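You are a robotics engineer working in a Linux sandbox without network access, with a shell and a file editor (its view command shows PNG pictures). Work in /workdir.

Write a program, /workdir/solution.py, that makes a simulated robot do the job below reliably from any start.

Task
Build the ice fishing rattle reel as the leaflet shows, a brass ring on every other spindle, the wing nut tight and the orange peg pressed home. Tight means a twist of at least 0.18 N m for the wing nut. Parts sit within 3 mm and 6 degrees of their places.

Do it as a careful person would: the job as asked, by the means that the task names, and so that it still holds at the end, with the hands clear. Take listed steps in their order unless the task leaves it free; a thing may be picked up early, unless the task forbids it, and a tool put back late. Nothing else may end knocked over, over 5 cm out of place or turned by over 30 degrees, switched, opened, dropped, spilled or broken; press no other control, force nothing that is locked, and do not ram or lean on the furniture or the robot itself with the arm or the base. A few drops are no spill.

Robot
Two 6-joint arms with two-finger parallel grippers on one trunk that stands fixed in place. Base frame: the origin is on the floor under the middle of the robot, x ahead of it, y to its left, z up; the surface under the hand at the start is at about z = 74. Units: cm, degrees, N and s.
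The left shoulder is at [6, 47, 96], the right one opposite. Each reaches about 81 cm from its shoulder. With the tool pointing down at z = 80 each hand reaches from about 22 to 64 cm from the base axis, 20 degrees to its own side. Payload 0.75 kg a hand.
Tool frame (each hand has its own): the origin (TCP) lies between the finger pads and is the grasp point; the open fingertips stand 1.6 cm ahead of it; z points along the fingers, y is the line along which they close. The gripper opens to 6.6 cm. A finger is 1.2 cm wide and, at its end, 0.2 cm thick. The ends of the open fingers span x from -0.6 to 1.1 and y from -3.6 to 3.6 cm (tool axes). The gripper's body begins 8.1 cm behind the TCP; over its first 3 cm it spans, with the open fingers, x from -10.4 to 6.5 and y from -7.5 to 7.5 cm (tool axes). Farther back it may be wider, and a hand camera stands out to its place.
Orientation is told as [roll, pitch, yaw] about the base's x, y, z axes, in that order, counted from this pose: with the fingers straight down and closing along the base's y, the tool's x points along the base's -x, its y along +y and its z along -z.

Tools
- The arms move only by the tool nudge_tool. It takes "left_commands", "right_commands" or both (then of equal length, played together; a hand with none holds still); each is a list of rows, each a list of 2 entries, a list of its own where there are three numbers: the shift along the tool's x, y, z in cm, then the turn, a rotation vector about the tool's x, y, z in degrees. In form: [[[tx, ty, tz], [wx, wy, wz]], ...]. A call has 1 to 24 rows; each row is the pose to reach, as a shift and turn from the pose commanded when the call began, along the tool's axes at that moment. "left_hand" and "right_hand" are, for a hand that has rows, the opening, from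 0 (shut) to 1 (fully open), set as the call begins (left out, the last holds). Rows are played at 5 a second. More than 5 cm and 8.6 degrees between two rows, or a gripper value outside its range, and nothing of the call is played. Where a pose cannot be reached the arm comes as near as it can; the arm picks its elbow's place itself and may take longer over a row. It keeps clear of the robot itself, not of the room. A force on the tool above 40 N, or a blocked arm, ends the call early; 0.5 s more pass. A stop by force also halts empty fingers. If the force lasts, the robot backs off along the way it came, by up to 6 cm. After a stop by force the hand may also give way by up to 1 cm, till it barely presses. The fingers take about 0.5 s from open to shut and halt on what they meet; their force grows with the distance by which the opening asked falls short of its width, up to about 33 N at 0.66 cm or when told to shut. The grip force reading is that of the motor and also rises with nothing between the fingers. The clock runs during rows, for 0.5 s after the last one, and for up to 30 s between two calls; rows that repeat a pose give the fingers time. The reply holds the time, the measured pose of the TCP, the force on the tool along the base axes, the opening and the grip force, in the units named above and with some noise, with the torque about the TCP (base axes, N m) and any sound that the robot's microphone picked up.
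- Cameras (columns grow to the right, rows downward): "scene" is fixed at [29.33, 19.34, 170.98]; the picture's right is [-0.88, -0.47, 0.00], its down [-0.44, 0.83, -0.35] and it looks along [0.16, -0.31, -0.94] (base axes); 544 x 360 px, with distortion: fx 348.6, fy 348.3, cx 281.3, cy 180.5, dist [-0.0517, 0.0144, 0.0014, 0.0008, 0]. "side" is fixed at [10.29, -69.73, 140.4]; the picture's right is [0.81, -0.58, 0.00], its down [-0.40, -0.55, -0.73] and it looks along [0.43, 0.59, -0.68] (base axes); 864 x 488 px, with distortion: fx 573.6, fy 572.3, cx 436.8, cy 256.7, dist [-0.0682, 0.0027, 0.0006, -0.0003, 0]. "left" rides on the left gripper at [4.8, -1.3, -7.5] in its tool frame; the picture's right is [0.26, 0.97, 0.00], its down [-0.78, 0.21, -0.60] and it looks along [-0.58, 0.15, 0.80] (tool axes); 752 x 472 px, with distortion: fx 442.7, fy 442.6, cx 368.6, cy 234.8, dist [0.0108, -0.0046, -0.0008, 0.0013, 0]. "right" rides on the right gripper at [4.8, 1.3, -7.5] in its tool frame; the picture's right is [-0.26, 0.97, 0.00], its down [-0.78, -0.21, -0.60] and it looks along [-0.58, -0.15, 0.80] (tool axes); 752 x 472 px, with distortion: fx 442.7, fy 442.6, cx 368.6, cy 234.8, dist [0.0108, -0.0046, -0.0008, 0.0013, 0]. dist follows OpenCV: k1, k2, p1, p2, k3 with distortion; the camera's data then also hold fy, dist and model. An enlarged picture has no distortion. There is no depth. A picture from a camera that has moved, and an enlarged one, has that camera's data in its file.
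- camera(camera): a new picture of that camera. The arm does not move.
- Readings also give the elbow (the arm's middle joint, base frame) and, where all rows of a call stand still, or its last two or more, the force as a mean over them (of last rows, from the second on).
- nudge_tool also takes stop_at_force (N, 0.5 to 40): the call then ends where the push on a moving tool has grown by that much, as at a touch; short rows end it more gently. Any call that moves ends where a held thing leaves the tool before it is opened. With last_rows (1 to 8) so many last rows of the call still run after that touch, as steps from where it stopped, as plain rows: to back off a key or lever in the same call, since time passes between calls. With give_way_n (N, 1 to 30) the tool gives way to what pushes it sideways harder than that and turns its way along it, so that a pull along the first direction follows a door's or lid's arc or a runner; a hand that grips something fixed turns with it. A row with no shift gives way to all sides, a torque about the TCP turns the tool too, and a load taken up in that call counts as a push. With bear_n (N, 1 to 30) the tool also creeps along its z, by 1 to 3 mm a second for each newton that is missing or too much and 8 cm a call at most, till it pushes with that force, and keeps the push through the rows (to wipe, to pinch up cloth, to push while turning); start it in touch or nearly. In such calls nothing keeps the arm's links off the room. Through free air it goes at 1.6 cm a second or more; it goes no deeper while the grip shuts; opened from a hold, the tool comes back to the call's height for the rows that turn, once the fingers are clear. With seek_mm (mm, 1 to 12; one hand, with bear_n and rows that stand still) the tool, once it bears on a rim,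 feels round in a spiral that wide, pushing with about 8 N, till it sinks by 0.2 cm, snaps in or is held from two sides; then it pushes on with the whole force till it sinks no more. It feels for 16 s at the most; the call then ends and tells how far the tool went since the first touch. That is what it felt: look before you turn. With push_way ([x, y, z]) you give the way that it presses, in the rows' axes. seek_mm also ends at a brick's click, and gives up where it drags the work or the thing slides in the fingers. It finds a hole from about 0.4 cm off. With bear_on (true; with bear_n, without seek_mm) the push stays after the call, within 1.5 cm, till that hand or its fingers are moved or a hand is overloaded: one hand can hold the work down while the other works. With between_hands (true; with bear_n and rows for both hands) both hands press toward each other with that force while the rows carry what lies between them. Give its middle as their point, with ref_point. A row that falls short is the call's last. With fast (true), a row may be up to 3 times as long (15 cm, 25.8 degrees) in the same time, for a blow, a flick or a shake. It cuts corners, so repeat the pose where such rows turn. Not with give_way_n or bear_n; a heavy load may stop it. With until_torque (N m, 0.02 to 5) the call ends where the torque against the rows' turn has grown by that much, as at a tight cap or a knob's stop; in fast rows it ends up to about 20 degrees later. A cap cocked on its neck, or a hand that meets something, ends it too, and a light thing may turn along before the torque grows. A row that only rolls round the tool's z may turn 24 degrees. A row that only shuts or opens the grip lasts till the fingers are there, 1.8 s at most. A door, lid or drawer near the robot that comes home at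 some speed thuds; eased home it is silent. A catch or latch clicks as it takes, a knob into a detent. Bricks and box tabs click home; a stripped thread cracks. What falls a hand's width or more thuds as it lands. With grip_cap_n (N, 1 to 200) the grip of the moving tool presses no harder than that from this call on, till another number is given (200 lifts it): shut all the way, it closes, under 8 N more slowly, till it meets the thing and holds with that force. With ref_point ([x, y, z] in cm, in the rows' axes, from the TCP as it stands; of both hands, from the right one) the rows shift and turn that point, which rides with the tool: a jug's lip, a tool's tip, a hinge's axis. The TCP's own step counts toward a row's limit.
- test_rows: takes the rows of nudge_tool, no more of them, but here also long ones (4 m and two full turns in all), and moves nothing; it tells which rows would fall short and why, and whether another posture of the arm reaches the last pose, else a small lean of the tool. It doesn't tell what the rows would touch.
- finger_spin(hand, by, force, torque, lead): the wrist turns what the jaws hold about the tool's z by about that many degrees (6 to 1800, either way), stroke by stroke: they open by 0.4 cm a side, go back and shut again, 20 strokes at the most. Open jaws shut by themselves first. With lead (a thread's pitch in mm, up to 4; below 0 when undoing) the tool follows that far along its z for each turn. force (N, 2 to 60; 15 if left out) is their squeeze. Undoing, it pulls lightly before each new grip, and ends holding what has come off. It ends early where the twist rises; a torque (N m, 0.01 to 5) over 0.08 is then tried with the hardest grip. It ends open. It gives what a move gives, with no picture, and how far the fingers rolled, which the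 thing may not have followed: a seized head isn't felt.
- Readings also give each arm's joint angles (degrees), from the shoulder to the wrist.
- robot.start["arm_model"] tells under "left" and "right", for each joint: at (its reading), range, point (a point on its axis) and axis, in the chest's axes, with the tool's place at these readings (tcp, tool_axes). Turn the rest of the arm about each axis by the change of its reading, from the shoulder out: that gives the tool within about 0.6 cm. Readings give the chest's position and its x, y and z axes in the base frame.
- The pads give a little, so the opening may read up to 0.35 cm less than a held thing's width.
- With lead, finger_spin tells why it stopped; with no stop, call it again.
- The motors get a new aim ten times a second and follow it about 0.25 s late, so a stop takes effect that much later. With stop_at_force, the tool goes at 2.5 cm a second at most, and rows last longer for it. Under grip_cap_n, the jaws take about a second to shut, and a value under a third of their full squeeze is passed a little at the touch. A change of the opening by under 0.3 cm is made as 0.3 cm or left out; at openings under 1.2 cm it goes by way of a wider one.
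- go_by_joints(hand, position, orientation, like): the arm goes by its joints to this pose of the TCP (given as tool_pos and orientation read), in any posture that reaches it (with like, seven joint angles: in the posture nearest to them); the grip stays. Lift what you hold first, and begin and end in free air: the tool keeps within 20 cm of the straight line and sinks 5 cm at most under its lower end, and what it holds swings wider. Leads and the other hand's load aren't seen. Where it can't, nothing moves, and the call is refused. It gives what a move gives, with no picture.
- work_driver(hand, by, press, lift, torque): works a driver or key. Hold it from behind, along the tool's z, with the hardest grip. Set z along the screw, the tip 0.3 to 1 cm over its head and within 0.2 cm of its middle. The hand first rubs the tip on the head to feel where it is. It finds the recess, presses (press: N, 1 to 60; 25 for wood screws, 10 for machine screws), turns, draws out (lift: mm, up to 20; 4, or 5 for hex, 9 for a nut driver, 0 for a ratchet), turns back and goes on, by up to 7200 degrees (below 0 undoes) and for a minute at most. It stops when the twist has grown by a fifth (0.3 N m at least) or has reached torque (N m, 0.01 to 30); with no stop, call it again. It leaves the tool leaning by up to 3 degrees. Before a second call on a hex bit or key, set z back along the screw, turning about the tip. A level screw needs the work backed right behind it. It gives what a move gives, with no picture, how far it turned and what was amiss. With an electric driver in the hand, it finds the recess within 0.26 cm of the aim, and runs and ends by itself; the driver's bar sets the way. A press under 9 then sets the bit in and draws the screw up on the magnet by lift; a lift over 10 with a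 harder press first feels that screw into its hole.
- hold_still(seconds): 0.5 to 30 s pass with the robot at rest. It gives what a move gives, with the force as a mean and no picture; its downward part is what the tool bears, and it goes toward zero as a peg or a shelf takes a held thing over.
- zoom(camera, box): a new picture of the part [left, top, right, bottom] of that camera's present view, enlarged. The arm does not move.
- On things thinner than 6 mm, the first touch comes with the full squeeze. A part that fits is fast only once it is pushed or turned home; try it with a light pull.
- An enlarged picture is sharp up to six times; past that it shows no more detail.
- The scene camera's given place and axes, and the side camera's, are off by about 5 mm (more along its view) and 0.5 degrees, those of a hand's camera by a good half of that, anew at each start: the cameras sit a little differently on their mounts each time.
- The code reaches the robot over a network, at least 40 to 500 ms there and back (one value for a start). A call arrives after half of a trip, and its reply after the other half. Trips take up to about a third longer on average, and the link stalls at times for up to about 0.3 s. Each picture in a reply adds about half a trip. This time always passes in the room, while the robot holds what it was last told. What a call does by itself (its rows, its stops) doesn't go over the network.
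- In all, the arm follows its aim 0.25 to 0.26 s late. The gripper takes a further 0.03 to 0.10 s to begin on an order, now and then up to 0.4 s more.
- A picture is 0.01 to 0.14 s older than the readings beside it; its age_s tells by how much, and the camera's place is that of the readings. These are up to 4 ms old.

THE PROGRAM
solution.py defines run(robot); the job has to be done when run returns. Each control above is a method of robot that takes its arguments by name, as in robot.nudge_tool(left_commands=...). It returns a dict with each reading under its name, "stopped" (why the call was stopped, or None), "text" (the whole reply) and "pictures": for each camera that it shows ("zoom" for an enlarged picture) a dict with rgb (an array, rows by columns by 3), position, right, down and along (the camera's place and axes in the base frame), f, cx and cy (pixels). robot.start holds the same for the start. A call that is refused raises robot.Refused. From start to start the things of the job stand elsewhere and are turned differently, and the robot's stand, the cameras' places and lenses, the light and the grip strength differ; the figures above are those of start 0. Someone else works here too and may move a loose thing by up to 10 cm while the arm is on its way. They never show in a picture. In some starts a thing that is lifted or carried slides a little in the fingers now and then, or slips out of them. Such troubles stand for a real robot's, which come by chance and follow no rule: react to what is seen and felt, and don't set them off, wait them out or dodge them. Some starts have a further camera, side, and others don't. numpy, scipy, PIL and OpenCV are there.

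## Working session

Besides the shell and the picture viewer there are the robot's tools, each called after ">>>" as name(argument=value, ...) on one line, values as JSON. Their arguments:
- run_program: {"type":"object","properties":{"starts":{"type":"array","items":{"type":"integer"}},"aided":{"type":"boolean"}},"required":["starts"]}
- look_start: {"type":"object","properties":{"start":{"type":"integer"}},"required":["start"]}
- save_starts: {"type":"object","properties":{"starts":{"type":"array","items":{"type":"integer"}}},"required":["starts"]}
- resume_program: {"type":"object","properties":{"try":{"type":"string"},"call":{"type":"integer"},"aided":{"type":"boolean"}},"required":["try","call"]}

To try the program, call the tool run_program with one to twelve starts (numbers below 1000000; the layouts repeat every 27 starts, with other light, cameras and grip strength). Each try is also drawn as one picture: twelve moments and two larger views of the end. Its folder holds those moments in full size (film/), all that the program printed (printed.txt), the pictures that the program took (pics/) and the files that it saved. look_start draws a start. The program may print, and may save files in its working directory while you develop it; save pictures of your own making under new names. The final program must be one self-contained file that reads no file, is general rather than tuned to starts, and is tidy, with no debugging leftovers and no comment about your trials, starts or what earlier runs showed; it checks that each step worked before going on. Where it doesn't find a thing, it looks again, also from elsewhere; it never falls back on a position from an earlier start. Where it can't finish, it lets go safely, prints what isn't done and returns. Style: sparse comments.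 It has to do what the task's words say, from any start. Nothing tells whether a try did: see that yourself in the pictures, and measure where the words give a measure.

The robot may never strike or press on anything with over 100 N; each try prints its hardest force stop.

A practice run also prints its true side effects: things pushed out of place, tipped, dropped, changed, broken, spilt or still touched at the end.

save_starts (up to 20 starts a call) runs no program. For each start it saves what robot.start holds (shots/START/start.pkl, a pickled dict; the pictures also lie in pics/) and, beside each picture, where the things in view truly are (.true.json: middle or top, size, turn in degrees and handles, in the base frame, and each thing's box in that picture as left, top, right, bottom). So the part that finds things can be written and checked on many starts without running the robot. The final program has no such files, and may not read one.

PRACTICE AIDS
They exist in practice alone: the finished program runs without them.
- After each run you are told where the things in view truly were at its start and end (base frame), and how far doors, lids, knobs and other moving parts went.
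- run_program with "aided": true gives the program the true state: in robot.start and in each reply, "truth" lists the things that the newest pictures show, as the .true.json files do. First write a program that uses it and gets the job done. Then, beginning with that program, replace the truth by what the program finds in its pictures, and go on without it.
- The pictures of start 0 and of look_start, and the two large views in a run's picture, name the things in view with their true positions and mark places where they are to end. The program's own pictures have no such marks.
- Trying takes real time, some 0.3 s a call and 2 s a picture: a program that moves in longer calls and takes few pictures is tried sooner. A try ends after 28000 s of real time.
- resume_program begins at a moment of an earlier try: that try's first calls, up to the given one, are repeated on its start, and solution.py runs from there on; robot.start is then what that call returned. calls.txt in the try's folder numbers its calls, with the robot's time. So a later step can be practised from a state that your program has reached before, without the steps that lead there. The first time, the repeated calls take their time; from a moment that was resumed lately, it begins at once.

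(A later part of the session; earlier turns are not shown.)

```bash
cd /workdir && cat src/10_geom.py src/20_models.py src/25_parts.py
```

```text
"""Builds the rattle reel with both arms, guided by fitting the parts' shapes to the cameras' pictures.

Lengths are in cm and angles in radians; a pose is a 4 x 4 matrix.
"""
import bisect
import collections
import contextlib
import copy
import functools
import itertools

import cv2
import numpy as np
from scipy.spatial import ConvexHull, cKDTree

DEG = np.pi / 180
UP = np.array([0., 0., 1.])
TABLE = 74.0


class Trouble(Exception):
    """A step did not work out; the suspect is a thing that may not be where it was thought to be."""

    def __init__(self, message, suspect=None):
        super().__init__(message)
        self.suspect = suspect


# ---------------------------------------------------------------- geometry

def expm(v):
    return cv2.Rodrigues(np.asarray(v, float))[0]


def logm(R):
    v = np.array([R[2, 1] - R[1, 2], R[0, 2] - R[2, 0], R[1, 0] - R[0, 1]]) / 2
    s = np.linalg.norm(v)
    angle = np.arctan2(s, (np.trace(R) - 1) / 2)
    return v * angle / max(s, 1e-12) if angle < 3 else cv2.Rodrigues(np.array(R))[0].ravel()


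def ry(a):
    c, s = np.cos(a), np.sin(a)
    return np.array([[c, 0, s], [0, 1, 0], [-s, 0, c]])


def rz(a):
    c, s = np.cos(a), np.sin(a)
    return np.array([[c, -s, 0], [s, c, 0], [0, 0, 1]])


def pose(p=(0, 0, 0), R=None):
    T = np.eye(4)
    T[:3, 3] = p
    if R is not None:
        T[:3, :3] = R
    return T


def inv(T):
    return pose(-T[:3, :3].T @ T[:3, 3], T[:3, :3].T)


def apply(T, P):
    return np.asarray(P, float) @ T[:3, :3].T + T[:3, 3]


def bump(T, x):
    return T @ pose(x[:3], expm(x[3:6]))


def offset(A, B):
    """The x for which bump(A, x) is B."""
    D = inv(A) @ B
    return np.r_[D[:3, 3], logm(D[:3, :3])]


def shifted(T, d):
    return pose(T[:3, 3] + d, T[:3, :3])


def unit(v):
    return v / (np.linalg.norm(v, axis=-1, keepdims=True) + 1e-12)


def turn_onto(a, b):
    w = np.cross(unit(a), unit(b))
    return expm(unit(w) * np.arctan2(np.linalg.norm(w), unit(a) @ unit(b)))


def wrap(a, period=2 * np.pi):
    return (a + period / 2) % period - period / 2


def bearing(v):
    return np.arctan2(v[1], v[0])


def heading(a):
    return np.array([np.cos(a), np.sin(a), 0.])


def lean(T):
    return np.arccos(np.clip(T[2, 2], -1, 1))


def yaw_of(T):
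    return bearing((turn_onto(T[:3, 2], UP) @ T[:3, :3])[:, 0])


def upright(x, y, z, yaw=0.):
    return pose((x, y, z), rz(yaw))


def spaced(a, b, step):
    return np.linspace(a, b, int(np.ceil(np.linalg.norm(np.subtract(b, a)) / step)) + 1)


def facing(azimuth, tilt):
    """Tool axes: fingers down, then tipped forward by tilt toward the azimuth."""
    return rz(azimuth) @ ry(np.pi - tilt)


# ---------------------------------------------------------------- shapes

class Lathe:
    """A turned solid about z: outer and inner profile as (radius, height), and six holes on a circle."""

    def __init__(self, outer, inner=None, holes=None):
        self.outer = np.array(outer, float)
        self.inner = None if inner is None else np.array(inner, float)
        self.holes = None if holes is None else np.array(holes, float)
        self.radius, self.low, self.high = self.outer[:, 0].max(), self.outer[0, 1], self.outer[-1, 1]
        self.reversible = np.allclose(self.outer[::-1] * [1, -1] + [0, self.high], self.outer, atol=.01)
        self.flips = [np.eye(4)] + [pose(self.high * UP, np.diag([1, -1, -1]))] * self.reversible
        circles = [(0, 0, r, z) for r, z in list(outer) + list(inner or [])]
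        circles += [(x, y, r, z) for x, y, _ in HOLES for r, z in holes or []]
        P, D = [], []
        for x, y, r, z in circles:
            a = np.linspace(0, 2 * np.pi, int(18 + 26 * r), endpoint=False)
            P.append(np.c_[x + r * np.cos(a), y + r * np.sin(a), z + 0 * a])
            D.append(np.c_[-np.sin(a), np.cos(a), 0 * a])
        self.creases = np.vstack(P), np.vstack(D)
        profile = np.vstack([spaced(a, b, .6)[1:] for a, b in zip(self.outer[:-1], self.outer[1:])] + [outer[0]])
        self.skin = np.array([r * heading(a) + z * UP for r, z in profile for a in spaced(0, 2 * np.pi, .55 / r)[1:]])

    def inside(self, P, e=.012):
        z, r = P[..., 2], np.hypot(P[..., 0], P[..., 1])
        rs, zs = self.outer.T
        m = (z > self.low + e) & (z < self.high - e)
        m &= r < np.minimum(np.interp(z + e, zs, rs), np.interp(z - e, zs, rs)) - e
        if self.inner is not None:
            m &= r > np.interp(z, self.inner[:, 1], self.inner[:, 0]) + e
        if self.holes is not None:
            a = wrap(np.arctan2(P[..., 1], P[..., 0]), np.pi / 3)
            m &= np.hypot(r * np.cos(a) - CAGE, r * np.sin(a)) > np.interp(z, self.holes[:, 1], self.holes[:, 0]) + e
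        return m

    def hides(self, P, eye):
        d = eye - P + 1e-9
        a, b = (d[:, :2] ** 2).sum(1), (P[:, :2] * d[:, :2]).sum(1)
        root = np.sqrt(np.maximum(b * b - a * ((P[:, :2] ** 2).sum(1) - self.radius ** 2), 0))
        u, v = (self.low - P[:, 2]) / d[:, 2], (self.high - P[:, 2]) / d[:, 2]
        t0 = np.maximum(np.maximum((-b - root) / a, np.minimum(u, v)), 0)
        t1 = np.minimum(np.minimum((-b + root) / a, np.maximum(u, v)), 1)
        hit = t1 > t0
        if hit.any():
            t = t0[hit, None] + (t1 - t0)[hit, None] * RAY_STEPS
            hit[hit] = self.inside(P[hit, None] + d[hit, None] * t[..., None]).any(1)
        return hit

    def edges(self, eye):
        P, D = [self.creases[0]], [self.creases[1]]
        for (r0, z0), (r1, z1) in zip(self.outer[:-1], self.outer[1:]):
            c = (r0 + (r1 - r0) * (eye[2] - z0) / (z1 - z0)) / (np.hypot(eye[0], eye[1]) + 1e-9)
            if z1 - z0 < .19 or abs(c) >= 1:
                continue
            t = np.linspace(.1, .9, int(2 + 6 * (z1 - z0)))[:, None]
            for side in (1, -1):
                h = heading(bearing(eye) + side * np.arccos(c))
                a, b = r0 * h + z0 * UP, r1 * h + z1 * UP
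                P.append(a + t * (b - a))
                D.append(0 * t + unit(b - a))
        return np.vstack(P), np.vstack(D)


class Block:
    """The convex hull of some corners."""

    def __init__(self, corners, density=3., slack=.012):
        self.corners, self.slack = np.array(corners, float), slack
        hull = ConvexHull(self.corners)
        self.planes = np.unique(hull.equations.round(6), axis=0)
        P, D, N = [], [], []
        for i, (face, others) in enumerate(zip(hull.simplices, hull.neighbors)):
            for k, j in enumerate(others):
                normals = hull.equations[[i, j], :3]
                if j > i and normals[0] @ normals[1] < .9995:
                    a, b = self.corners[np.delete(face, k)]
                    n = int(np.ceil(np.linalg.norm(b - a) * density))
                    P += [a + (b - a) * (m + .5) / n for m in range(n)]
                    D += [unit(b - a)] * n
                    N += [normals] * n
        self.points, self.ways, self.normals = np.array(P), np.array(D), np.array(N)
        self.sharp = (self.normals[:, 0] * self.normals[:, 1]).sum(1) < .8
        low, high = self.corners.min(0), self.corners.max(0)
        top = np.array(list(itertools.product(spaced(low[0], high[0], .8), spaced(low[1], high[1], .8), high[2:])))
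        self.skin = np.vstack([self.points[::max(1, int(density / 1.5))], top[self.distance(top) < .01]])

    def distance(self, P):
        return (P @ self.planes[:, :3].T + self.planes[:, 3]).max(-1)

    def hides(self, P, eye):
        depth = P @ self.planes[:, :3].T + self.planes[:, 3] + self.slack
        rate = (eye - P) @ self.planes[:, :3].T + 1e-12
        t = -depth / rate
        return np.where(rate < 0, t, 0).max(1).clip(0) < np.where(rate > 0, t, 1).min(1).clip(max=1)

    def edges(self, eye):
        front = np.einsum('ijk,ik->ij', self.normals, eye - self.points) > 0
        use = (front[:, 0] != front[:, 1]) | (self.sharp & front[:, 0])
        return self.points[use], self.ways[use]


class Pit:
    """The mouth of a blind hole: it shows an edge and hides nothing."""
    skin = np.zeros((0, 3))

    def __init__(self, circles):
        self.creases = Lathe(circles).creases

    def hides(self, P, eye):
        return np.zeros(len(P), bool)

    def edges(self, eye):
        return self.creases


class Group:
    """Several shapes, each at its pose."""
    reversible, flips = False, [np.eye(4)]

    def __init__(self, *members):
        self.members = [m if isinstance(m, tuple) else (m, np.eye(4)) for m in members]

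    def skin(self):
        return np.vstack([apply(T, shape.skin) for shape, T in self.members])

    def hides(self, P, eye):
        hidden = np.zeros(len(P), bool)
        for shape, T in self.members:
            back = inv(T)
            hidden |= shape.hides(apply(back, P), apply(back, eye))
        return hidden

    def edges(self, eye):
        found = [(shape.edges(apply(inv(T), eye)), T) for shape, T in self.members]
        return np.vstack([apply(T, e[0]) for e, T in found]), np.vstack([e[1] @ T[:3, :3].T for e, T in found])


def box(xs, ys, zs):
    return Block(list(itertools.product(xs, ys, zs)))


def bore(r, h, c, way=1):
    return [(r + way * c, 0), (r, c), (r, h - c), (r + way * c, h)]


def tube(outer, inner, h, c_outer, c_inner):
    return Lathe(bore(outer, h, c_outer, -1), bore(inner, h, c_inner))


RAY_STEPS = np.r_[np.geomspace(.005, .1, 7), np.linspace(.16, .98, 13)]
CAGE = 4.4
HOLES = [CAGE * heading(k * np.pi / 3) for k in range(6)]


def section(xs, ys, z):
    return list(itertools.product(xs, ys, [z]))


FULL_OPENING = 6.6
FINGERTIP = np.array([.27, 0, 1.6])
FINGER = Block(section((-.23, .77), (0, .2), 1.6) + section((-1.92, 1.76), (.48, 2.3), -3.3), 5)
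KNUCKLE = Block(section((-1.92, 1.76), (.48, 2.3), -3.3) + section((-2.7, 2.9), (.6, 2.7), -4.6)
                + section((-2.7, 2.9), (.7, 2.7), -5.8) + section((-2, 2), (.8, 2.7), -7.3))
HOUSING = [box((-2, 2.1), (-7.5, 7.5), (-9.8, -7.2)), box((2, 6.5), (-2.4, 2.4), (-9.4, -7)),
           box((-4.2, 3.2), (-4, 4), (-23, -8.3)),
           Block([(x, y, z) for y in (-2.7, 2.7)
                  for x, z in ((-10.3, -9.1), (-11.5, -11.6), (-7.5, -13.7), (-4, -11), (-4, -13.3))])]


def jaws(width, shapes=(FINGER, KNUCKLE)):
    return [(shape, pose((0, s * width / 2, 0), np.diag([1, s, 1]))) for s in (1, -1) for shape in shapes]


def at_height(z):
    return pose((0, 0, z))


TAIL = 14.8
BOARD = Block([x * heading(0) + r * heading(a) + z * UP for x, r, n in ((0, 5.5, 48), (15, 2.2, 18))
               for a in np.arange(n) * 2 * np.pi / n for z in (.22, 2)], 2.5, slack=.15)
AXLE = Lathe([(.39, 2), (.39, 11.25), (.4, 12.85), (.3, 13)])
SOCKET = Pit([(.415, 1.88), (.535, 2)])
BASE = Group(BOARD, AXLE, (SOCKET, pose((TAIL, 0, 0))))
SPACER = tube(1.1, .44, 1.2, .05, .1)
DISC = Lathe([(6, 0), (6, 1), (1.5, 1.001), (1.5, 2.35), (1.45, 2.4)], bore(.44, 2.4, .1), bore(.44, 1, .12))
SLEEVE = tube(1.3, .44, 3.15, .05, .1)
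SPINDLE = Lathe([(.25, 0), (.4, .15), (.4, .899), (.6, .9), (.7, 1), (.7, 5.4), (.6, 5.5), (.4, 5.501), (.4, 6.25),
                 (.25, 6.4)])
RING = tube(1.15, .82, 1.2, .05, .08)
WASHER = tube(1.4, .44, .4, .04, .06)
COLLAR = tube(1.1, .44, .5, .04, .08)
BOSS = 1.7
WING = [(.84, .16), (1.2, .2), (1.91, 1.12), (1.96, 1.7), (1.61, 1.98), (1.11, 1.75), (.65, 1)]
NUT = Group(Lathe([(.9, 0), (.765, 1.02)], [(.435, 0), (.435, 1.02)]),
            *[Block([(s * x, y, z) for x, z in WING for y in (-.16, .16)], 6) for s in (1, -1)])
PEG = Lathe([(.27, 0), (.4, .16), (.4, 1.399), (.8, 1.4), (.8, 3.6), (.4, 4), (.4, 4.4), (.8, 4.8), (.8, 5.1),
             (.63, 5.25)])
RACK = box((-6, 6), (-4, 4), (0, 2.2))
TRAY = Group(box((-1.85, 8.15), (-2.2, 2.2), (0, 1.2)), box((-1.65, 6.15), (-.67, .67), (1.2, 2)),
             box((8.15, 12.15), (-2.2, 2.2), (0, 2.8)))

RACK_SEATS = [pose((x, y, 1.3)) for x in (-4, 0, 4) for y in (-2.2, 2.2)]
TRAY_SEATS = {'washer': pose((0, 0, 2)), 'collar': pose((4.5, 0, 2))}
LEAFLET = Block([(x, y, z) for y in (-21.5, 21.5) for x, z in ((0, 0), (15, 28), (22, 28), (22, 0))])
PLATFORM = box((-20, 18.3), (-62, 62), (80, 86.3))

FINISHED = Group(BOARD, Lathe([(6, 3.2), (6, 9.8), (1.5, 9.81), (1.5, 12), (2, 14.2), (.3, 14.21)]))


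def on_side(radius, length):
    return at_height(radius) @ pose(R=ry(np.pi / 2)) @ at_height(-length / 2)


STANDING = np.eye(4)
# grip: how high above the part's foot the fingertips take it; period: the turn after which it looks the same;
# lies: the ways in which it can rest on the bench, the steadiest first
Kind = collections.namedtuple('Kind', 'name shape colour width grip period lies', defaults=('', 0, 0, 0, [STANDING]))
KINDS = {k.name: k for k in (
    Kind('reel arm', BASE, 'tan', .8, 6.5, 2 * np.pi),
    Kind('disc', DISC, 'tan', 3, 1.15, np.pi / 3),
    Kind('rack', RACK, 'tan', period=np.pi),
    Kind('tray', TRAY, 'tan', period=2 * np.pi),
    Kind('peg', PEG, 'red', 1.6, 2.4, lies=[on_side(.8, PEG.high), STANDING]),
    Kind('spindle', SPINDLE, 'green', 1.4, 3.5, lies=[on_side(.7, SPINDLE.high), STANDING]),
    Kind('spacer', SPACER, 'white', 2.2, .1, lies=[STANDING, on_side(1.1, SPACER.high)]),
    Kind('sleeve', SLEEVE, 'black', 2.6, 1.2, lies=[STANDING, on_side(1.3, SLEEVE.high)]),
    Kind('ring', RING, 'brass', 2.3, .1, lies=[STANDING, on_side(1.15, RING.high)]),
    Kind('washer', WASHER, 'red', 2.8, -.55),
    Kind('collar', COLLAR, 'steel', 2.2, -.55),
    Kind('wing nut', NUT, 'steel', 3.9, .15, np.pi, [STANDING, on_side(.85, 2) @ pose(R=rz(np.pi / 2))]))}
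```

```bash
cd /workdir && cat src/30_vision.py src/35_filter.py
```

```text
# ---------------------------------------------------------------- pictures

class Picture:
    def __init__(self, data):
        self.rgb = np.ascontiguousarray(data['rgb'])
        self.size = np.array(self.rgb.shape[1::-1])
        self.f = np.array([data['f'], data.get('fy', data['f'])])
        self.centre = np.array([data['cx'], data['cy']])
        self.dist = data.get('dist')
        u, _, v = np.linalg.svd(np.array([data['right'], data['down'], data['along']]).T)
        self.T = pose(data['position'], u @ v)
        self.tone = cv2.GaussianBlur(20 * np.sqrt(self.rgb.astype('f4') + 8), (0, 0), .7)

    def pixel(self, P):
        """Pixels of points given in the camera's frame."""
        u = P[..., :2] / np.maximum(P[..., 2:], .1)
        if self.dist is not None:
            k, x, y = self.dist, u[..., 0], u[..., 1]
            r = np.minimum(x * x + y * y, 2)
            g = 1 + r * (k[0] + r * (k[1] + r * k[4]))
            u = np.stack([x * g + 2 * k[2] * x * y + k[3] * (r + 2 * x * x),
                          y * g + k[2] * (r + 2 * y * y) + 2 * k[3] * x * y], -1)
        return u * self.f + self.centre

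    def crop(self, middle, radius):
        part = copy.copy(self)
        low = np.clip(middle - radius, 0, self.size - 20).astype(int)
        high = np.clip(middle + radius, low + 20, self.size).astype(int)
        part.rgb, part.tone = (image[low[1]:high[1], low[0]:high[0]].copy() for image in (self.rgb, self.tone))
        part.size, part.centre = high - low, self.centre - low
        return part

    def shows(self, uv, margin=0):
        return ((uv >= margin) & (uv <= self.size - 1 - margin)).all(-1)

    def outline(self, shape, T, cover):
        """The edge points of a shape at T that are in sight, and their directions."""
        eye = inv(T)[:3, 3]
        P, D = shape.edges(eye)
        C = apply(T, P)
        use = self.shows(self.pixel(C), 4) & (C[:, 2] > 1)
        use[use] = ~shape.hides(P[use], eye)
        use[use] = ~cover.hides(C[use], np.zeros(3))
        return P[use], D[use]

    def trace(self, T, P, D):
        uv = self.pixel(apply(T, P))
        along = unit(self.pixel(apply(T, P + .01 * D)) - uv)
        return uv, np.c_[-along[:, 1], along[:, 0]]

    def crossings(self, uv, across, reach):
        """Offset and strength of the picture's edges along each point's normal."""
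        steps = np.arange(-reach - 2, reach + 3)
        line = uv[:, None] + across[:, None] * steps[:, None]
        along = np.c_[across[:, 1], -across[:, 0]][:, None]
        profile = sum(sample(self.tone, line + k * along) for k in (-3, -1.5, 0, 1.5, 3)) / 5
        slope = np.linalg.norm(profile[:, 2:] - profile[:, :-2], axis=2) / 3.5
        a, b, c = slope[:, :-2], slope[:, 1:-1], slope[:, 2:]
        peak = (b > a) & (b >= c)
        return steps[2:-2] + np.where(peak, .5 * (a - c) / np.minimum(a - 2 * b + c, -1e-6), 0), b * peak

    def floor(self):
        """The edge strength that grain alone gives."""
        grain = self.tone[2::4, 2:] - self.tone[2::4, :-2]
        return .35 + .45 * np.percentile(np.linalg.norm(grain, axis=2), 35)

    def search(self, shape, guesses, cover, reach, step=None, mute=None):
        """Slides the outline of each guess over the picture; gives (guess, pose), the best on its edges first."""
        step = step or int(np.clip(self.f[0] / guesses[0][2, 3] / 22, 1, 5))
        small = cv2.GaussianBlur(cv2.resize(self.tone, None, fx=1 / step, fy=1 / step,
                                            interpolation=cv2.INTER_AREA), (0, 0), .8)
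        gx, gy = cv2.Sobel(small, -1, 1, 0) / 8, cv2.Sobel(small, -1, 0, 1) / 8
        slopes = [np.linalg.norm(gx * np.cos(a) + gy * np.sin(a), axis=2) for a in np.arange(8) * np.pi / 8]
        slopes = [np.sqrt(np.minimum(s, 12)) for s in slopes]
        if mute is not None:
            slopes = np.array(slopes) * (1 - cv2.resize(mute.astype('f4'), small.shape[1::-1], interpolation=cv2.INTER_AREA))
        r = int(reach / step) + 1
        maps = [np.pad(slopes[k] - .6 * slopes[(k + 4) % 8], r + 2) for k in range(8)]
        found = []
        for n, T in enumerate(guesses):
            P, D = self.outline(shape, T, cover)
            if len(P) < 12:
                continue
            uv, across = self.trace(T, P[::1 + len(P) // 300], D[::1 + len(P) // 300])
            ways = np.round(np.arctan2(across[:, 1], across[:, 0]) / np.pi * 8).astype(int) % 8
            spots = np.round((uv + .5) / step + 1.5).astype(int)
            score = sum(maps[k][v:v + 2 * r + 1, u:u + 2 * r + 1] for (u, v), k in zip(spots, ways)) / len(uv)
            for _ in range(2):
                v, u = np.unravel_index(score.argmax(), score.shape)
                ray = apply(T, P.mean(0))
                goal = ray / ray[2] + np.r_[np.array([u - r, v - r]) * step / self.f, 0]
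                found.append((score[v, u], n, pose(R=turn_onto(ray, goal)) @ T))
                score[max(v - 4, 0):v + 5, max(u - 4, 0):u + 5] = -9
        return [f[1:] for f in sorted(found, key=lambda f: -f[0])]

    def fit(self, shape, T, expected, spread, cover):
        """Draws the outline onto the picture's edges, starting at T, under a prior of covariance spread.

        Gives the pose, the information that the edges hold about it, and the share of the outline that was met.
        """
        prior, floor = np.linalg.inv(spread), self.floor()
        coarse = np.clip(self.f[0] / T[2, 3] * .09, 3, 12)
        for n, gate in enumerate(np.r_[np.geomspace(coarse, 1.1, 7), 1, 1]):
            if n in (0, 2, 5):
                P, D = self.outline(shape, T, cover)
                if len(P) < 12:
                    return T, np.zeros((6, 6)), 0.
            uv, across = self.trace(T, P, D)
            C = apply(T, P)
            g = across * self.f / C[:, 2:]
            g = np.c_[g, -(g * C[:, :2]).sum(1) / C[:, 2]] @ T[:3, :3]
            J = np.c_[g, np.cross(P, g)]
            where, strength = self.crossings(uv, across, int(2 * gate + 2))
            worth = np.sqrt(np.clip(strength - floor, 0, 10) / 10)
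            rows, x, pull = np.arange(len(P)), np.zeros(6), offset(T, expected)
            for _ in range(4):
                weights = worth * np.exp(-.5 * ((where - (J @ x)[:, None]) / gate) ** 2)
                best = weights.argmax(1)
                w = weights[rows, best] * min(.7, 20 / len(P))
                info = J.T @ (J * w[:, None])
                x = np.linalg.solve(info + prior, J.T @ (w * where[rows, best]) + prior @ pull)
            T = bump(T, x)
        met = (np.abs(where - (J @ x)[:, None]) < 1.2) & (strength > 1.5 * floor)
        return T, info, met.any(1).sum() / (len(P) + 8)


def sample(image, uv):
    uv = uv.astype('f4')
    return cv2.remap(image, uv[..., 0], uv[..., 1], cv2.INTER_LINEAR, borderMode=cv2.BORDER_REPLICATE)


# ---------------------------------------------------------------- where things are

def spread(across, up, tilt, turn):
    return np.array([across, across, up, tilt * DEG, tilt * DEG, turn * DEG])


class Filter:
    """A Kalman filter over the errors of all frames: arms, cameras and things."""
    NOISE = np.diag(spread(.012, .012, .05, .05) ** 2)

    def __init__(self):
        self.x, self.P = np.zeros(0), np.zeros((0, 0))

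    def add(self, count):
        self.x, self.P = np.pad(self.x, (0, count)), np.pad(self.P, (0, count))
        return np.arange(len(self.x) - count, len(self.x))

    def forget(self, slots):
        self.x[slots] = self.P[slots] = self.P[:, slots] = 0

    def loosen(self, slots, by):
        self.P[slots, slots] += np.square(by)

    def predict(self, camera, thing):
        """The thing's pose from the camera, its Jacobian and its covariance."""
        T = inv(camera.at()) @ thing.at()
        H = np.zeros((6, len(self.x)))
        for i in set(camera.chain()) ^ set(thing.chain()):
            self.x[i] += 1e-5
            H[:, i] = offset(T, inv(camera.at()) @ thing.at()) / 1e-5
            self.x[i] -= 1e-5
        return T, H, H @ self.P @ H.T + self.NOISE

    def doubt(self, frame, thing):
        """How unsure it is where the thing stands across the frame's axis."""
        return np.sqrt(np.linalg.eigvalsh(self.predict(frame, thing)[2][:2, :2])[1])

    def update(self, camera, thing, seen, info):
        before = self.x.copy()
        for _ in range(2):
            T, H, S = self.predict(camera, thing)
            gain = self.P @ H.T @ np.linalg.inv(S)
            self.x = before + gain @ (offset(T, seen) + H @ (self.x - before))
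        self.P = self.P - gain @ (S - np.linalg.inv(np.linalg.inv(S) + info)) @ gain.T


class Frame:
    """A pose on a parent frame, with an error in the filter."""

    def __init__(self, belief, parent, T, doubt):
        self.belief, self.slots = belief, belief.add(6)
        self.put(parent, T, doubt)

    def put(self, parent, T, doubt, lie=np.eye(4)):
        self.parent, self.base, self.lie = parent, T, lie
        self.belief.forget(self.slots)
        self.loosen(doubt)

    def loosen(self, doubt):
        self.belief.loosen(self.slots, doubt)

    def local(self):
        x = self.belief.x[self.slots]
        return self.base @ pose(x[:3], expm([x[3], x[4], 0]) @ rz(x[5])) @ self.lie

    def at(self):
        return self.local() if self.parent is None else self.parent.at() @ self.local()

    def chain(self):
        return list(self.slots) + ([] if self.parent is None else self.parent.chain())


class Seat:
    """A fixed pose on a frame."""

    def __init__(self, parent, T):
        self.parent, self.T = parent, T

    def local(self):
        return self.T

    def at(self):
        return self.parent.at() @ self.T

    def place(self):
        return self.at()[:3, 3]

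    def chain(self):
        return self.parent.chain()


class Thing(Frame):
    def __init__(self, belief, kind, parent=None):
        super().__init__(belief, parent, np.eye(4), np.zeros(6))
        self.kind, self.name, self.shape, self.period = kind, kind.name, kind.shape, kind.period
        self.last = None

    def place(self):
        return self.at()[:3, 3]

    def lying(self):
        return self.lie[2, 2] < .5

    def lose(self):
        self.last = self.last if self.lost() else self.at()
        self.put(None, np.eye(4), np.zeros(6))

    def lost(self):
        return self.place()[2] < TABLE / 2

    def nearest_lie(self, T):
        """Tells a pose as a lie and, as level as it can be, the frame under it."""
        turns = [pose(R=rz(a)) for a in np.arange(0, 2 * np.pi, self.period or 3 * DEG)]
        ways = itertools.product(self.kind.lies, self.shape.flips, turns)
        return min(((lie, T @ flip @ turn @ inv(lie)) for lie, flip, turn in ways), key=lambda way: lean(way[1]))

    def slack(self):
        """How far the thing may have moved unnoticed: on the bench, on another thing or in the fingers."""
        turn = 10 if self.period or self.lying() else 0
        if self.parent is None:
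            return spread(.6, .25, 0 if self.shape is BASE else 2, turn)
        return spread(.05, .1, 1, turn) if isinstance(self.parent, Thing) else spread(.4, .4, 8, turn)

    def hosts(self):
        """The thing itself and all that it sits on."""
        return [self] + (self.parent.hosts() if isinstance(self.parent, Thing) else [])


def match(picture, camera, thing, shape, cover):
    """Looks for the shape where the filter allows the thing to be; gives a score and what the filter would take in."""
    belief, before = thing.belief, thing.belief.x
    T, H, S = belief.predict(camera, thing)
    middle = apply(T, shape.skin.mean(0))
    if middle[2] < 1:
        return 0., None
    view = turn_onto(middle, UP) @ T[:3, :3]
    *across, deep = np.sqrt(np.diag(view @ S[:3, :3] @ view.T))
    size, distance = np.ptp(shape.skin, axis=0).max() / 2, np.linalg.norm(middle)
    spin = np.r_[0, 0, 0, thing.lie[2, :3]]
    turn_doubt = min(2.5 * np.sqrt(spin @ S @ spin), np.pi if thing.lying() else thing.period / 2)
    turns = spaced(-turn_doubt, turn_doubt, .4 / size) if turn_doubt * size > .2 else [0.]
    scale_doubt = 2 * deep / distance
    scales = spaced(1 - scale_doubt, 1 + scale_doubt, .2 / size) if scale_doubt * size > .25 else [1.]
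    guesses = []
    for a in turns:
        belief.x = before + a * belief.P @ H.T @ spin / (spin @ S @ spin)
        G = inv(camera.at()) @ thing.at()
        guesses += [(belief.x, a * a / (spin @ S @ spin), shifted(G, (k - 1) * middle)) for k in scales]
    reach = (3.5 * max(across) + .15) * picture.f[0] / distance
    best = 0., None
    for k, start in picture.search(shape, [guess[2] for guess in guesses], cover, reach)[:4]:
        belief.x, odd, _ = guesses[k]
        T, _, S = belief.predict(camera, thing)
        seen, info, share = picture.fit(shape, start, T, S, cover)
        miss = offset(T, seen)
        odd += miss @ np.linalg.solve(S, miss)
        TRACE('cand', thing, picture, seen, cover, share, odd, miss)
        score = share - .005 * odd - .02 * max(odd - 16, 0)
        if score > best[0]:
            best = score, (belief.x, seen, info)
    belief.x = before
    return best


def sight(picture, camera, thing, cover, least=.5, shape=None):
    """Tells whether the thing is where the filter allows it to be; if so, the filter takes it in."""
    score, found = match(picture, camera, thing, shape or thing.shape, cover)
    TRACE('sight', thing, picture, camera, cover, score > least, found, shape or thing.shape)
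    if score > least:
        thing.belief.x, seen, info = found
        thing.belief.update(camera, thing, seen, info)
    return score > least
```

```bash
cd /workdir && cat src/40_arm.py src/50_bench.py
```

```text
# ---------------------------------------------------------------- arms

UPPER_ARM, FOREARM, WRIST, BEND = 30.58, 30.0, 19.97, 11.23 * DEG
LOWEST = np.array([-120, -60, 20, -150, 14, -168]) * DEG
HIGHEST = np.array([120, 68, 150, 150, 120, 168]) * DEG
FINGERS_DOWN = np.diag([-1., 1, -1])


def forward(q):
    """The tool's pose from the shoulder."""
    turn = rz(q[0])
    fore = turn @ ry(q[1] + q[2])
    R = fore @ rz(q[3]) @ ry(q[4]) @ rz(q[5])
    return pose(turn @ ry(q[1] + BEND)[:, 2] * UPPER_ARM + fore[:, 2] * FOREARM + R[:, 2] * WRIST, R)


def backward(T):
    w = T[:3, 3] - WRIST * T[:3, 2]
    d, line = np.linalg.norm(w), np.arctan2(np.hypot(w[0], w[1]), w[2])
    a = np.arccos(np.clip((UPPER_ARM ** 2 + d * d - FOREARM ** 2) / (2 * UPPER_ARM * d), -1, 1))
    b = np.arccos(np.clip((FOREARM ** 2 + d * d - UPPER_ARM ** 2) / (2 * FOREARM * d), -1, 1))
    M = (rz(bearing(w)) @ ry(line + b)).T @ T[:3, :3]
    return np.array([bearing(w), line - a - BEND, a + b + BEND, np.arctan2(M[1, 2], M[0, 2]),
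                     np.arccos(np.clip(M[2, 2], -1, 1)), np.arctan2(M[2, 1], -M[2, 0])])


def loads(q):
    """Gravity's torque on each joint, roughly from -1 to 1."""
    upper, s, c = np.sin(q[1] + BEND), np.sin(q[1] + q[2]), np.cos(q[1] + q[2])
    hand = s * np.cos(q[4]) + c * np.cos(q[3]) * np.sin(q[4])
    return np.array([0, .55 * upper + .35 * s + .1 * hand, .78 * s + .22 * hand, -s * np.sin(q[3]) * np.sin(q[4]),
                     c * np.sin(q[4]) + s * np.cos(q[3]) * np.cos(q[4]), 0])


def margin(q):
    """How far a posture is from the joints' limits, a stretched elbow and a straight wrist."""
    return min((q - LOWEST).min(), (HIGHEST - q).min(), q[2] - 36 * DEG)


class Arm:
    """One arm. q is what its joints read; at() is where the tool truly is, as far as the filter knows."""
    DOUBT = np.r_[np.array([1, 1, 1, 2, 2, 2, .6, .6, .8, .8]) * DEG, .2, .12, .08, .2]
    SAG = np.array([0, 1.45, .62, .4, .2, 0]) * DEG
    PLAY = np.array([[.12, .35, .35, .24, .22, .25], [0, .65, 0, 0, 0, 0]]) * DEG
    STIFFNESS = np.array([16000, 16000, 16000, 2000, 2000, 2000])

    def __init__(self, robot, side, belief):
        self.robot, self.side, self.belief = robot, side, belief
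        self.sign = 1 if side == 'left' else -1
        self.shoulder = np.array([6., 47 * self.sign, 96])
        self.slots = belief.add(len(self.DOUBT))
        belief.loosen(self.slots, self.DOUBT)
        self.trim = np.zeros((2, 6))
        self.take(robot.start)
        self.aim = None
        self.first = Picture(robot.start['pictures'][side])
        self.mount = inv(self.read) @ self.first.T
        self.camera = Frame(belief, self, self.mount, spread(.2, .45, .25, .25))
        self.load, self.snapped = None, False

    def take(self, reply):
        roll, pitch, yaw = np.array(reply[self.side + '_orientation']) * DEG
        self.read = pose(reply[self.side + '_tool_pos'], rz(yaw) @ ry(pitch) @ expm([roll, 0, 0]) @ FINGERS_DOWN)
        self.q = backward(shifted(self.read, -self.shoulder))
        self.width, self.reply = reply[self.side + '_width'], reply

    def error(self, q):
        x = self.belief.x[self.slots]
        return x[:6] + np.r_[0, x[6:10], 0] * loads(q)

    def root(self):
        return self.shoulder + self.belief.x[self.slots[10]] * UP

    def at(self, q=None):
        q = self.q if q is None else q
        return shifted(forward(q + self.error(q)), self.root()) @ pose(self.belief.x[self.slots[11:]])

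    def chain(self):
        return list(self.slots)

    def joints(self, T):
        q = backward(shifted(T @ pose(-self.belief.x[self.slots[11:]]), -self.root()))
        return q - self.error(q - self.error(q))

    def picture(self, box=None):
        if box is None:
            picture = Picture(self.robot.camera(camera=self.side)['pictures'][self.side])
        else:
            picture = Picture(self.robot.zoom(camera=self.side, box=box)['pictures']['zoom'])
        self.q = backward(shifted(picture.T @ inv(self.mount), -self.shoulder))
        return picture

    def anchor(self):
        """Rows count from the commanded pose; this makes that pose known again."""
        self.aim = shifted(forward(self.q + self.lead(self.q, 0)), self.shoulder)
        M = self.aim[:3, :3] @ FINGERS_DOWN
        angles = np.array([np.arctan2(M[2, 1], M[2, 2]), -np.arcsin(M[2, 0]), bearing(M[:, 0])]) / DEG
        self.take(self.robot.go_by_joints(hand=self.side, position=self.aim[:3, 3].tolist(),
                                          orientation=angles.tolist(), like=list(self.reply[self.side + '_joint angles'])))

    def play(self, aims, opening=None, **options):
        """Commands these joint angles, one after another; tells why the arm stopped early, if it did."""
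        last = self.aimed()
        poses = [self.aim]
        for q in aims:
            rolls = np.abs(q - last)[:5].max() < 1e-6
            step = offset(forward(last), forward(q))
            turn = max(np.abs(q - last).max(), np.linalg.norm(step[3:]))
            n = int(max(np.linalg.norm(step[:3]) / 4.7, turn / ((23.5 if rolls else 8.2) * DEG))) + 1
            poses += [shifted(forward(last + (q - last) * k / n), self.shoulder) for k in range(1, n + 1)]
            last = q
        if opening is not None:
            options[self.side + '_hand'] = float(np.clip(opening / FULL_OPENING, 0, 1))
        for i in range(1, len(poses), 24):
            rows = [offset(self.aim, T) for T in poses[i:i + 24]]
            options[self.side + '_commands'] = [[x[:3].tolist(), (x[3:] / DEG).tolist()] for x in rows]
            self.take(self.robot.nudge_tool(**options))
            self.aim = poses[i + len(rows) - 1]
            self.snapped |= 'snap' in self.reply['text']
            TRACE('reply', self)
            if 'out of reach' in self.reply['text']:
                self.aim = None
                return 'out of reach'
            if self.reply['stopped']:
                self.aim = None
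                if self.load and 'left the tool' in self.reply['stopped']:
                    raise Trouble(f'the {self.load.name} slipped out of the fingers', self.load)
                return self.reply['stopped']

    def lead(self, q, way):
        """How far the command must be ahead of joints that move this way, against weight and friction."""
        load = loads(q)
        return self.trim[0] - self.SAG * load + way * (self.PLAY[0] + self.PLAY[1] * np.abs(load) + self.trim[1])

    def follow(self, path, opening=None, free=True, extra=0., **options):
        """Goes along a path of joint readings and eases into its end."""
        if self.aim is None:
            self.anchor()
        way, aims, mark, q0 = np.zeros(6), [], self.q, self.q
        before = path[-2] if len(path) > 1 else self.q
        if np.abs(path[-1] - before).max() > DEG:
            path = path[:-1] + [before + k * (path[-1] - before) for k in (.6, .9, 1)]
        for q in path:
            moved = np.abs(q - mark) > np.array([.03, .05, .06, .1, .1, .15]) * DEG
            way, mark = np.where(moved, np.sign(q - mark), way), np.where(moved, q, mark)
            aims.append(q + self.lead(q, way))
        aims = list(np.array(aims) + extra)
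        stopped = self.play(aims + aims[-1:], opening, **options)
        short = path[-1] - self.q
        TRACE('move', self, q0, path, aims[-1], way, free, stopped)
        if stopped == 'out of reach':
            stopped = self.play(aims[-1:] * 2)
        if free and stopped:
            raise Trouble(f'the {self.side} arm was stopped on its way')
        if free and np.abs(short).max() > 2.5 * DEG:
            self.aim = None
        elif free:
            self.trim += .12 * np.clip(short, -.5 * DEG, .5 * DEG) * [np.abs(way), .5 * way]
        return stopped

    def tip(self):
        return apply(self.at(), FINGERTIP)

    def hang(self, T):
        """How far the load hangs under the fingertips with the tool at this pose."""
        if self.load is None:
            return 0.
        return apply(T, FINGERTIP)[2] - apply(T @ self.load.local(), self.load.shape.skin)[:, 2].min() + .5

    def jacobian(self, point):
        return np.array([apply(self.at(self.q + d), point) - apply(self.at(), point) for d in np.eye(6) * 1e-4]).T / 1e-4

    def line(self, start, goal, step):
        """Joint readings along a straight line of the tool."""
        x = offset(start, goal)
        n = int(max(np.linalg.norm(x[:3]) / step, np.linalg.norm(x[3:]) / (2.2 * step * DEG))) + 1
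        return [self.joints(bump(start, x * k / n)) for k in range(1, n + 1)]

    def glide(self, goal, step=1.5, **options):
        return self.follow(self.line(self.at(), goal, step), **options)

    def aimed(self):
        if self.aim is None:
            self.anchor()
        return backward(shifted(self.aim, -self.shoulder))

    def grip(self, opening, rows=3, **options):
        return self.play([self.aimed()] * rows, opening, **options)

    def roll(self, angle, step, opening=None, wait=0, **options):
        """Turns the last joint alone, after some rows of rest for the fingers."""
        q = self.aimed()
        return self.play([q + a * np.eye(6)[5] for a in [0] * wait + list(spaced(0, angle, step)[1:])], opening, **options)

    def springs(self, force):
        """How far the joints' commands must go on for the fingertips to push with this force."""
        return self.jacobian(FINGERTIP).T @ force / self.STIFFNESS

    def arc(self, q0, q1, floor):
        """Joint readings from one posture to another, raised where the fingertips would dip under the floor."""
        A, B = self.at(q0), self.at(q1)
        n = int(max(np.abs(q1 - q0).max() / (6 * DEG), np.linalg.norm(A[:3, 3] - B[:3, 3]) / 3.5)) + 1
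        path = []
        for k in range(1, n):
            q = q0 + (q1 - q0) * k / n
            for _ in range(3):
                tip = apply(self.at(q), FINGERTIP) - self.shoulder
                q[1] -= max(floor - self.shoulder[2] - tip[2], 0) / max(np.hypot(tip[0], tip[1]), 20)
            path.append(q)
        return path + [q1]


# ---------------------------------------------------------------- the bench and what is on it

class Bench:
    def __init__(self, robot):
        self.robot, self.belief = robot, Filter()
        self.arms = [Arm(robot, side, self.belief) for side in ('left', 'right')]
        self.things = []

    def add(self, name):
        self.things.append(Thing(self.belief, KINDS[name]))
        return self.things[-1]

    def cover(self, camera, but=None):
        """All that may hide a thing from a camera, in that camera's frame."""
        solids = [(t.shape, t.at()) for t in self.things if t is not but]
        solids += [(shape, arm.at() @ T) for arm in self.arms for shape, T in jaws(arm.width)]
        solids += [(shape, arm.at()) for arm in self.arms if arm.slots[0] not in camera.chain() for shape in HOUSING]
        back = inv(camera.at())
        return Group((PLATFORM, back), *[(shape, back @ T) for shape, T in solids])

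    def find_fingers(self, arm, picture):
        """The fingers in the picture tell how the camera sits on the hand."""
        tips = Thing(self.belief, Kind('fingers', Group(*jaws(arm.width, [FINGER]))), arm)
        return sight(picture, arm.camera, tips, Group(*[(s, inv(arm.camera.local()) @ T)
                                                       for s, T in jaws(arm.width, [KNUCKLE])]), .3)

    def snapshot(self, arm, things):
        """A picture of the hand's camera, enlarged as far as these things are sure to stay in it."""
        spots = []
        for thing in things:
            T, _, S = self.belief.predict(arm.camera, thing)
            P = apply(T, thing.shape.skin)
            room = (3 * np.sqrt(np.linalg.eigvalsh(S[:3, :3])[1]) + .4) * arm.first.f[0] / P[:, 2:].clip(4)
            spots += [arm.first.pixel(P) - room, arm.first.pixel(P) + room]
        size = arm.first.size
        low, high = np.vstack(spots).min(0).clip(0, size), np.vstack(spots).max(0).clip(0, size)
        half = size * max(((high - low) / size).max(), .25) / 2
        if half[0] > .42 * size[0]:
            return arm.picture()
        middle = np.clip((low + high) / 2, half, size - half)
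        return arm.picture([int(v) for v in np.r_[middle - half, middle + half]])

    def see(self, arm, *things):
        return self.read(self.snapshot(arm, things), arm.camera, things)

    def shown(self, picture, camera, thing):
        """How much of a thing's outline is in sight; from 1 on it is enough to go by."""
        T = inv(camera.at()) @ thing.at()
        eye = inv(T)[:3, 3]
        full = (~thing.shape.hides(thing.shape.edges(eye)[0], eye)).sum()
        return len(picture.outline(thing.shape, T, self.cover(camera, thing))[0]) / np.clip(.2 * full, 20, 45)

    def read(self, picture, camera, things):
        """Finds these things in a picture, the one that shows most first; tells which were found."""
        found, pinned, shown = {}, [], {t: self.shown(picture, camera, t) for t in things}
        for thing in sorted(things, key=lambda t: shown[t] * len(t.shape.skin) ** .5, reverse=True):
            cover = self.cover(camera, thing)
            found[thing] = shown[thing] > 1 and sight(picture, camera, thing, cover)
            if shown[thing] > 1.5 and not found[thing]:
                before = self.belief.P.copy()
                for host in thing.hosts()[:1 if thing.name == 'spindle' else None]:
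                    host.loosen(host.slack() * (host not in pinned))
                found[thing] = sight(picture, camera, thing, cover, .55)
                if not found[thing]:
                    self.belief.P = before
            pinned += thing.hosts() * bool(found[thing])
        return [found[t] for t in things]


def viewpoint(target, azimuth, tilt, distance, angle=23 * DEG):
    """The tool's pose at which its camera has the target at this distance, just beyond the fingertips."""
    R = facing(azimuth, tilt)
    return pose(target - R @ [4.8 - distance * np.sin(angle), 0, distance * np.cos(angle) - 7.5], R)
```

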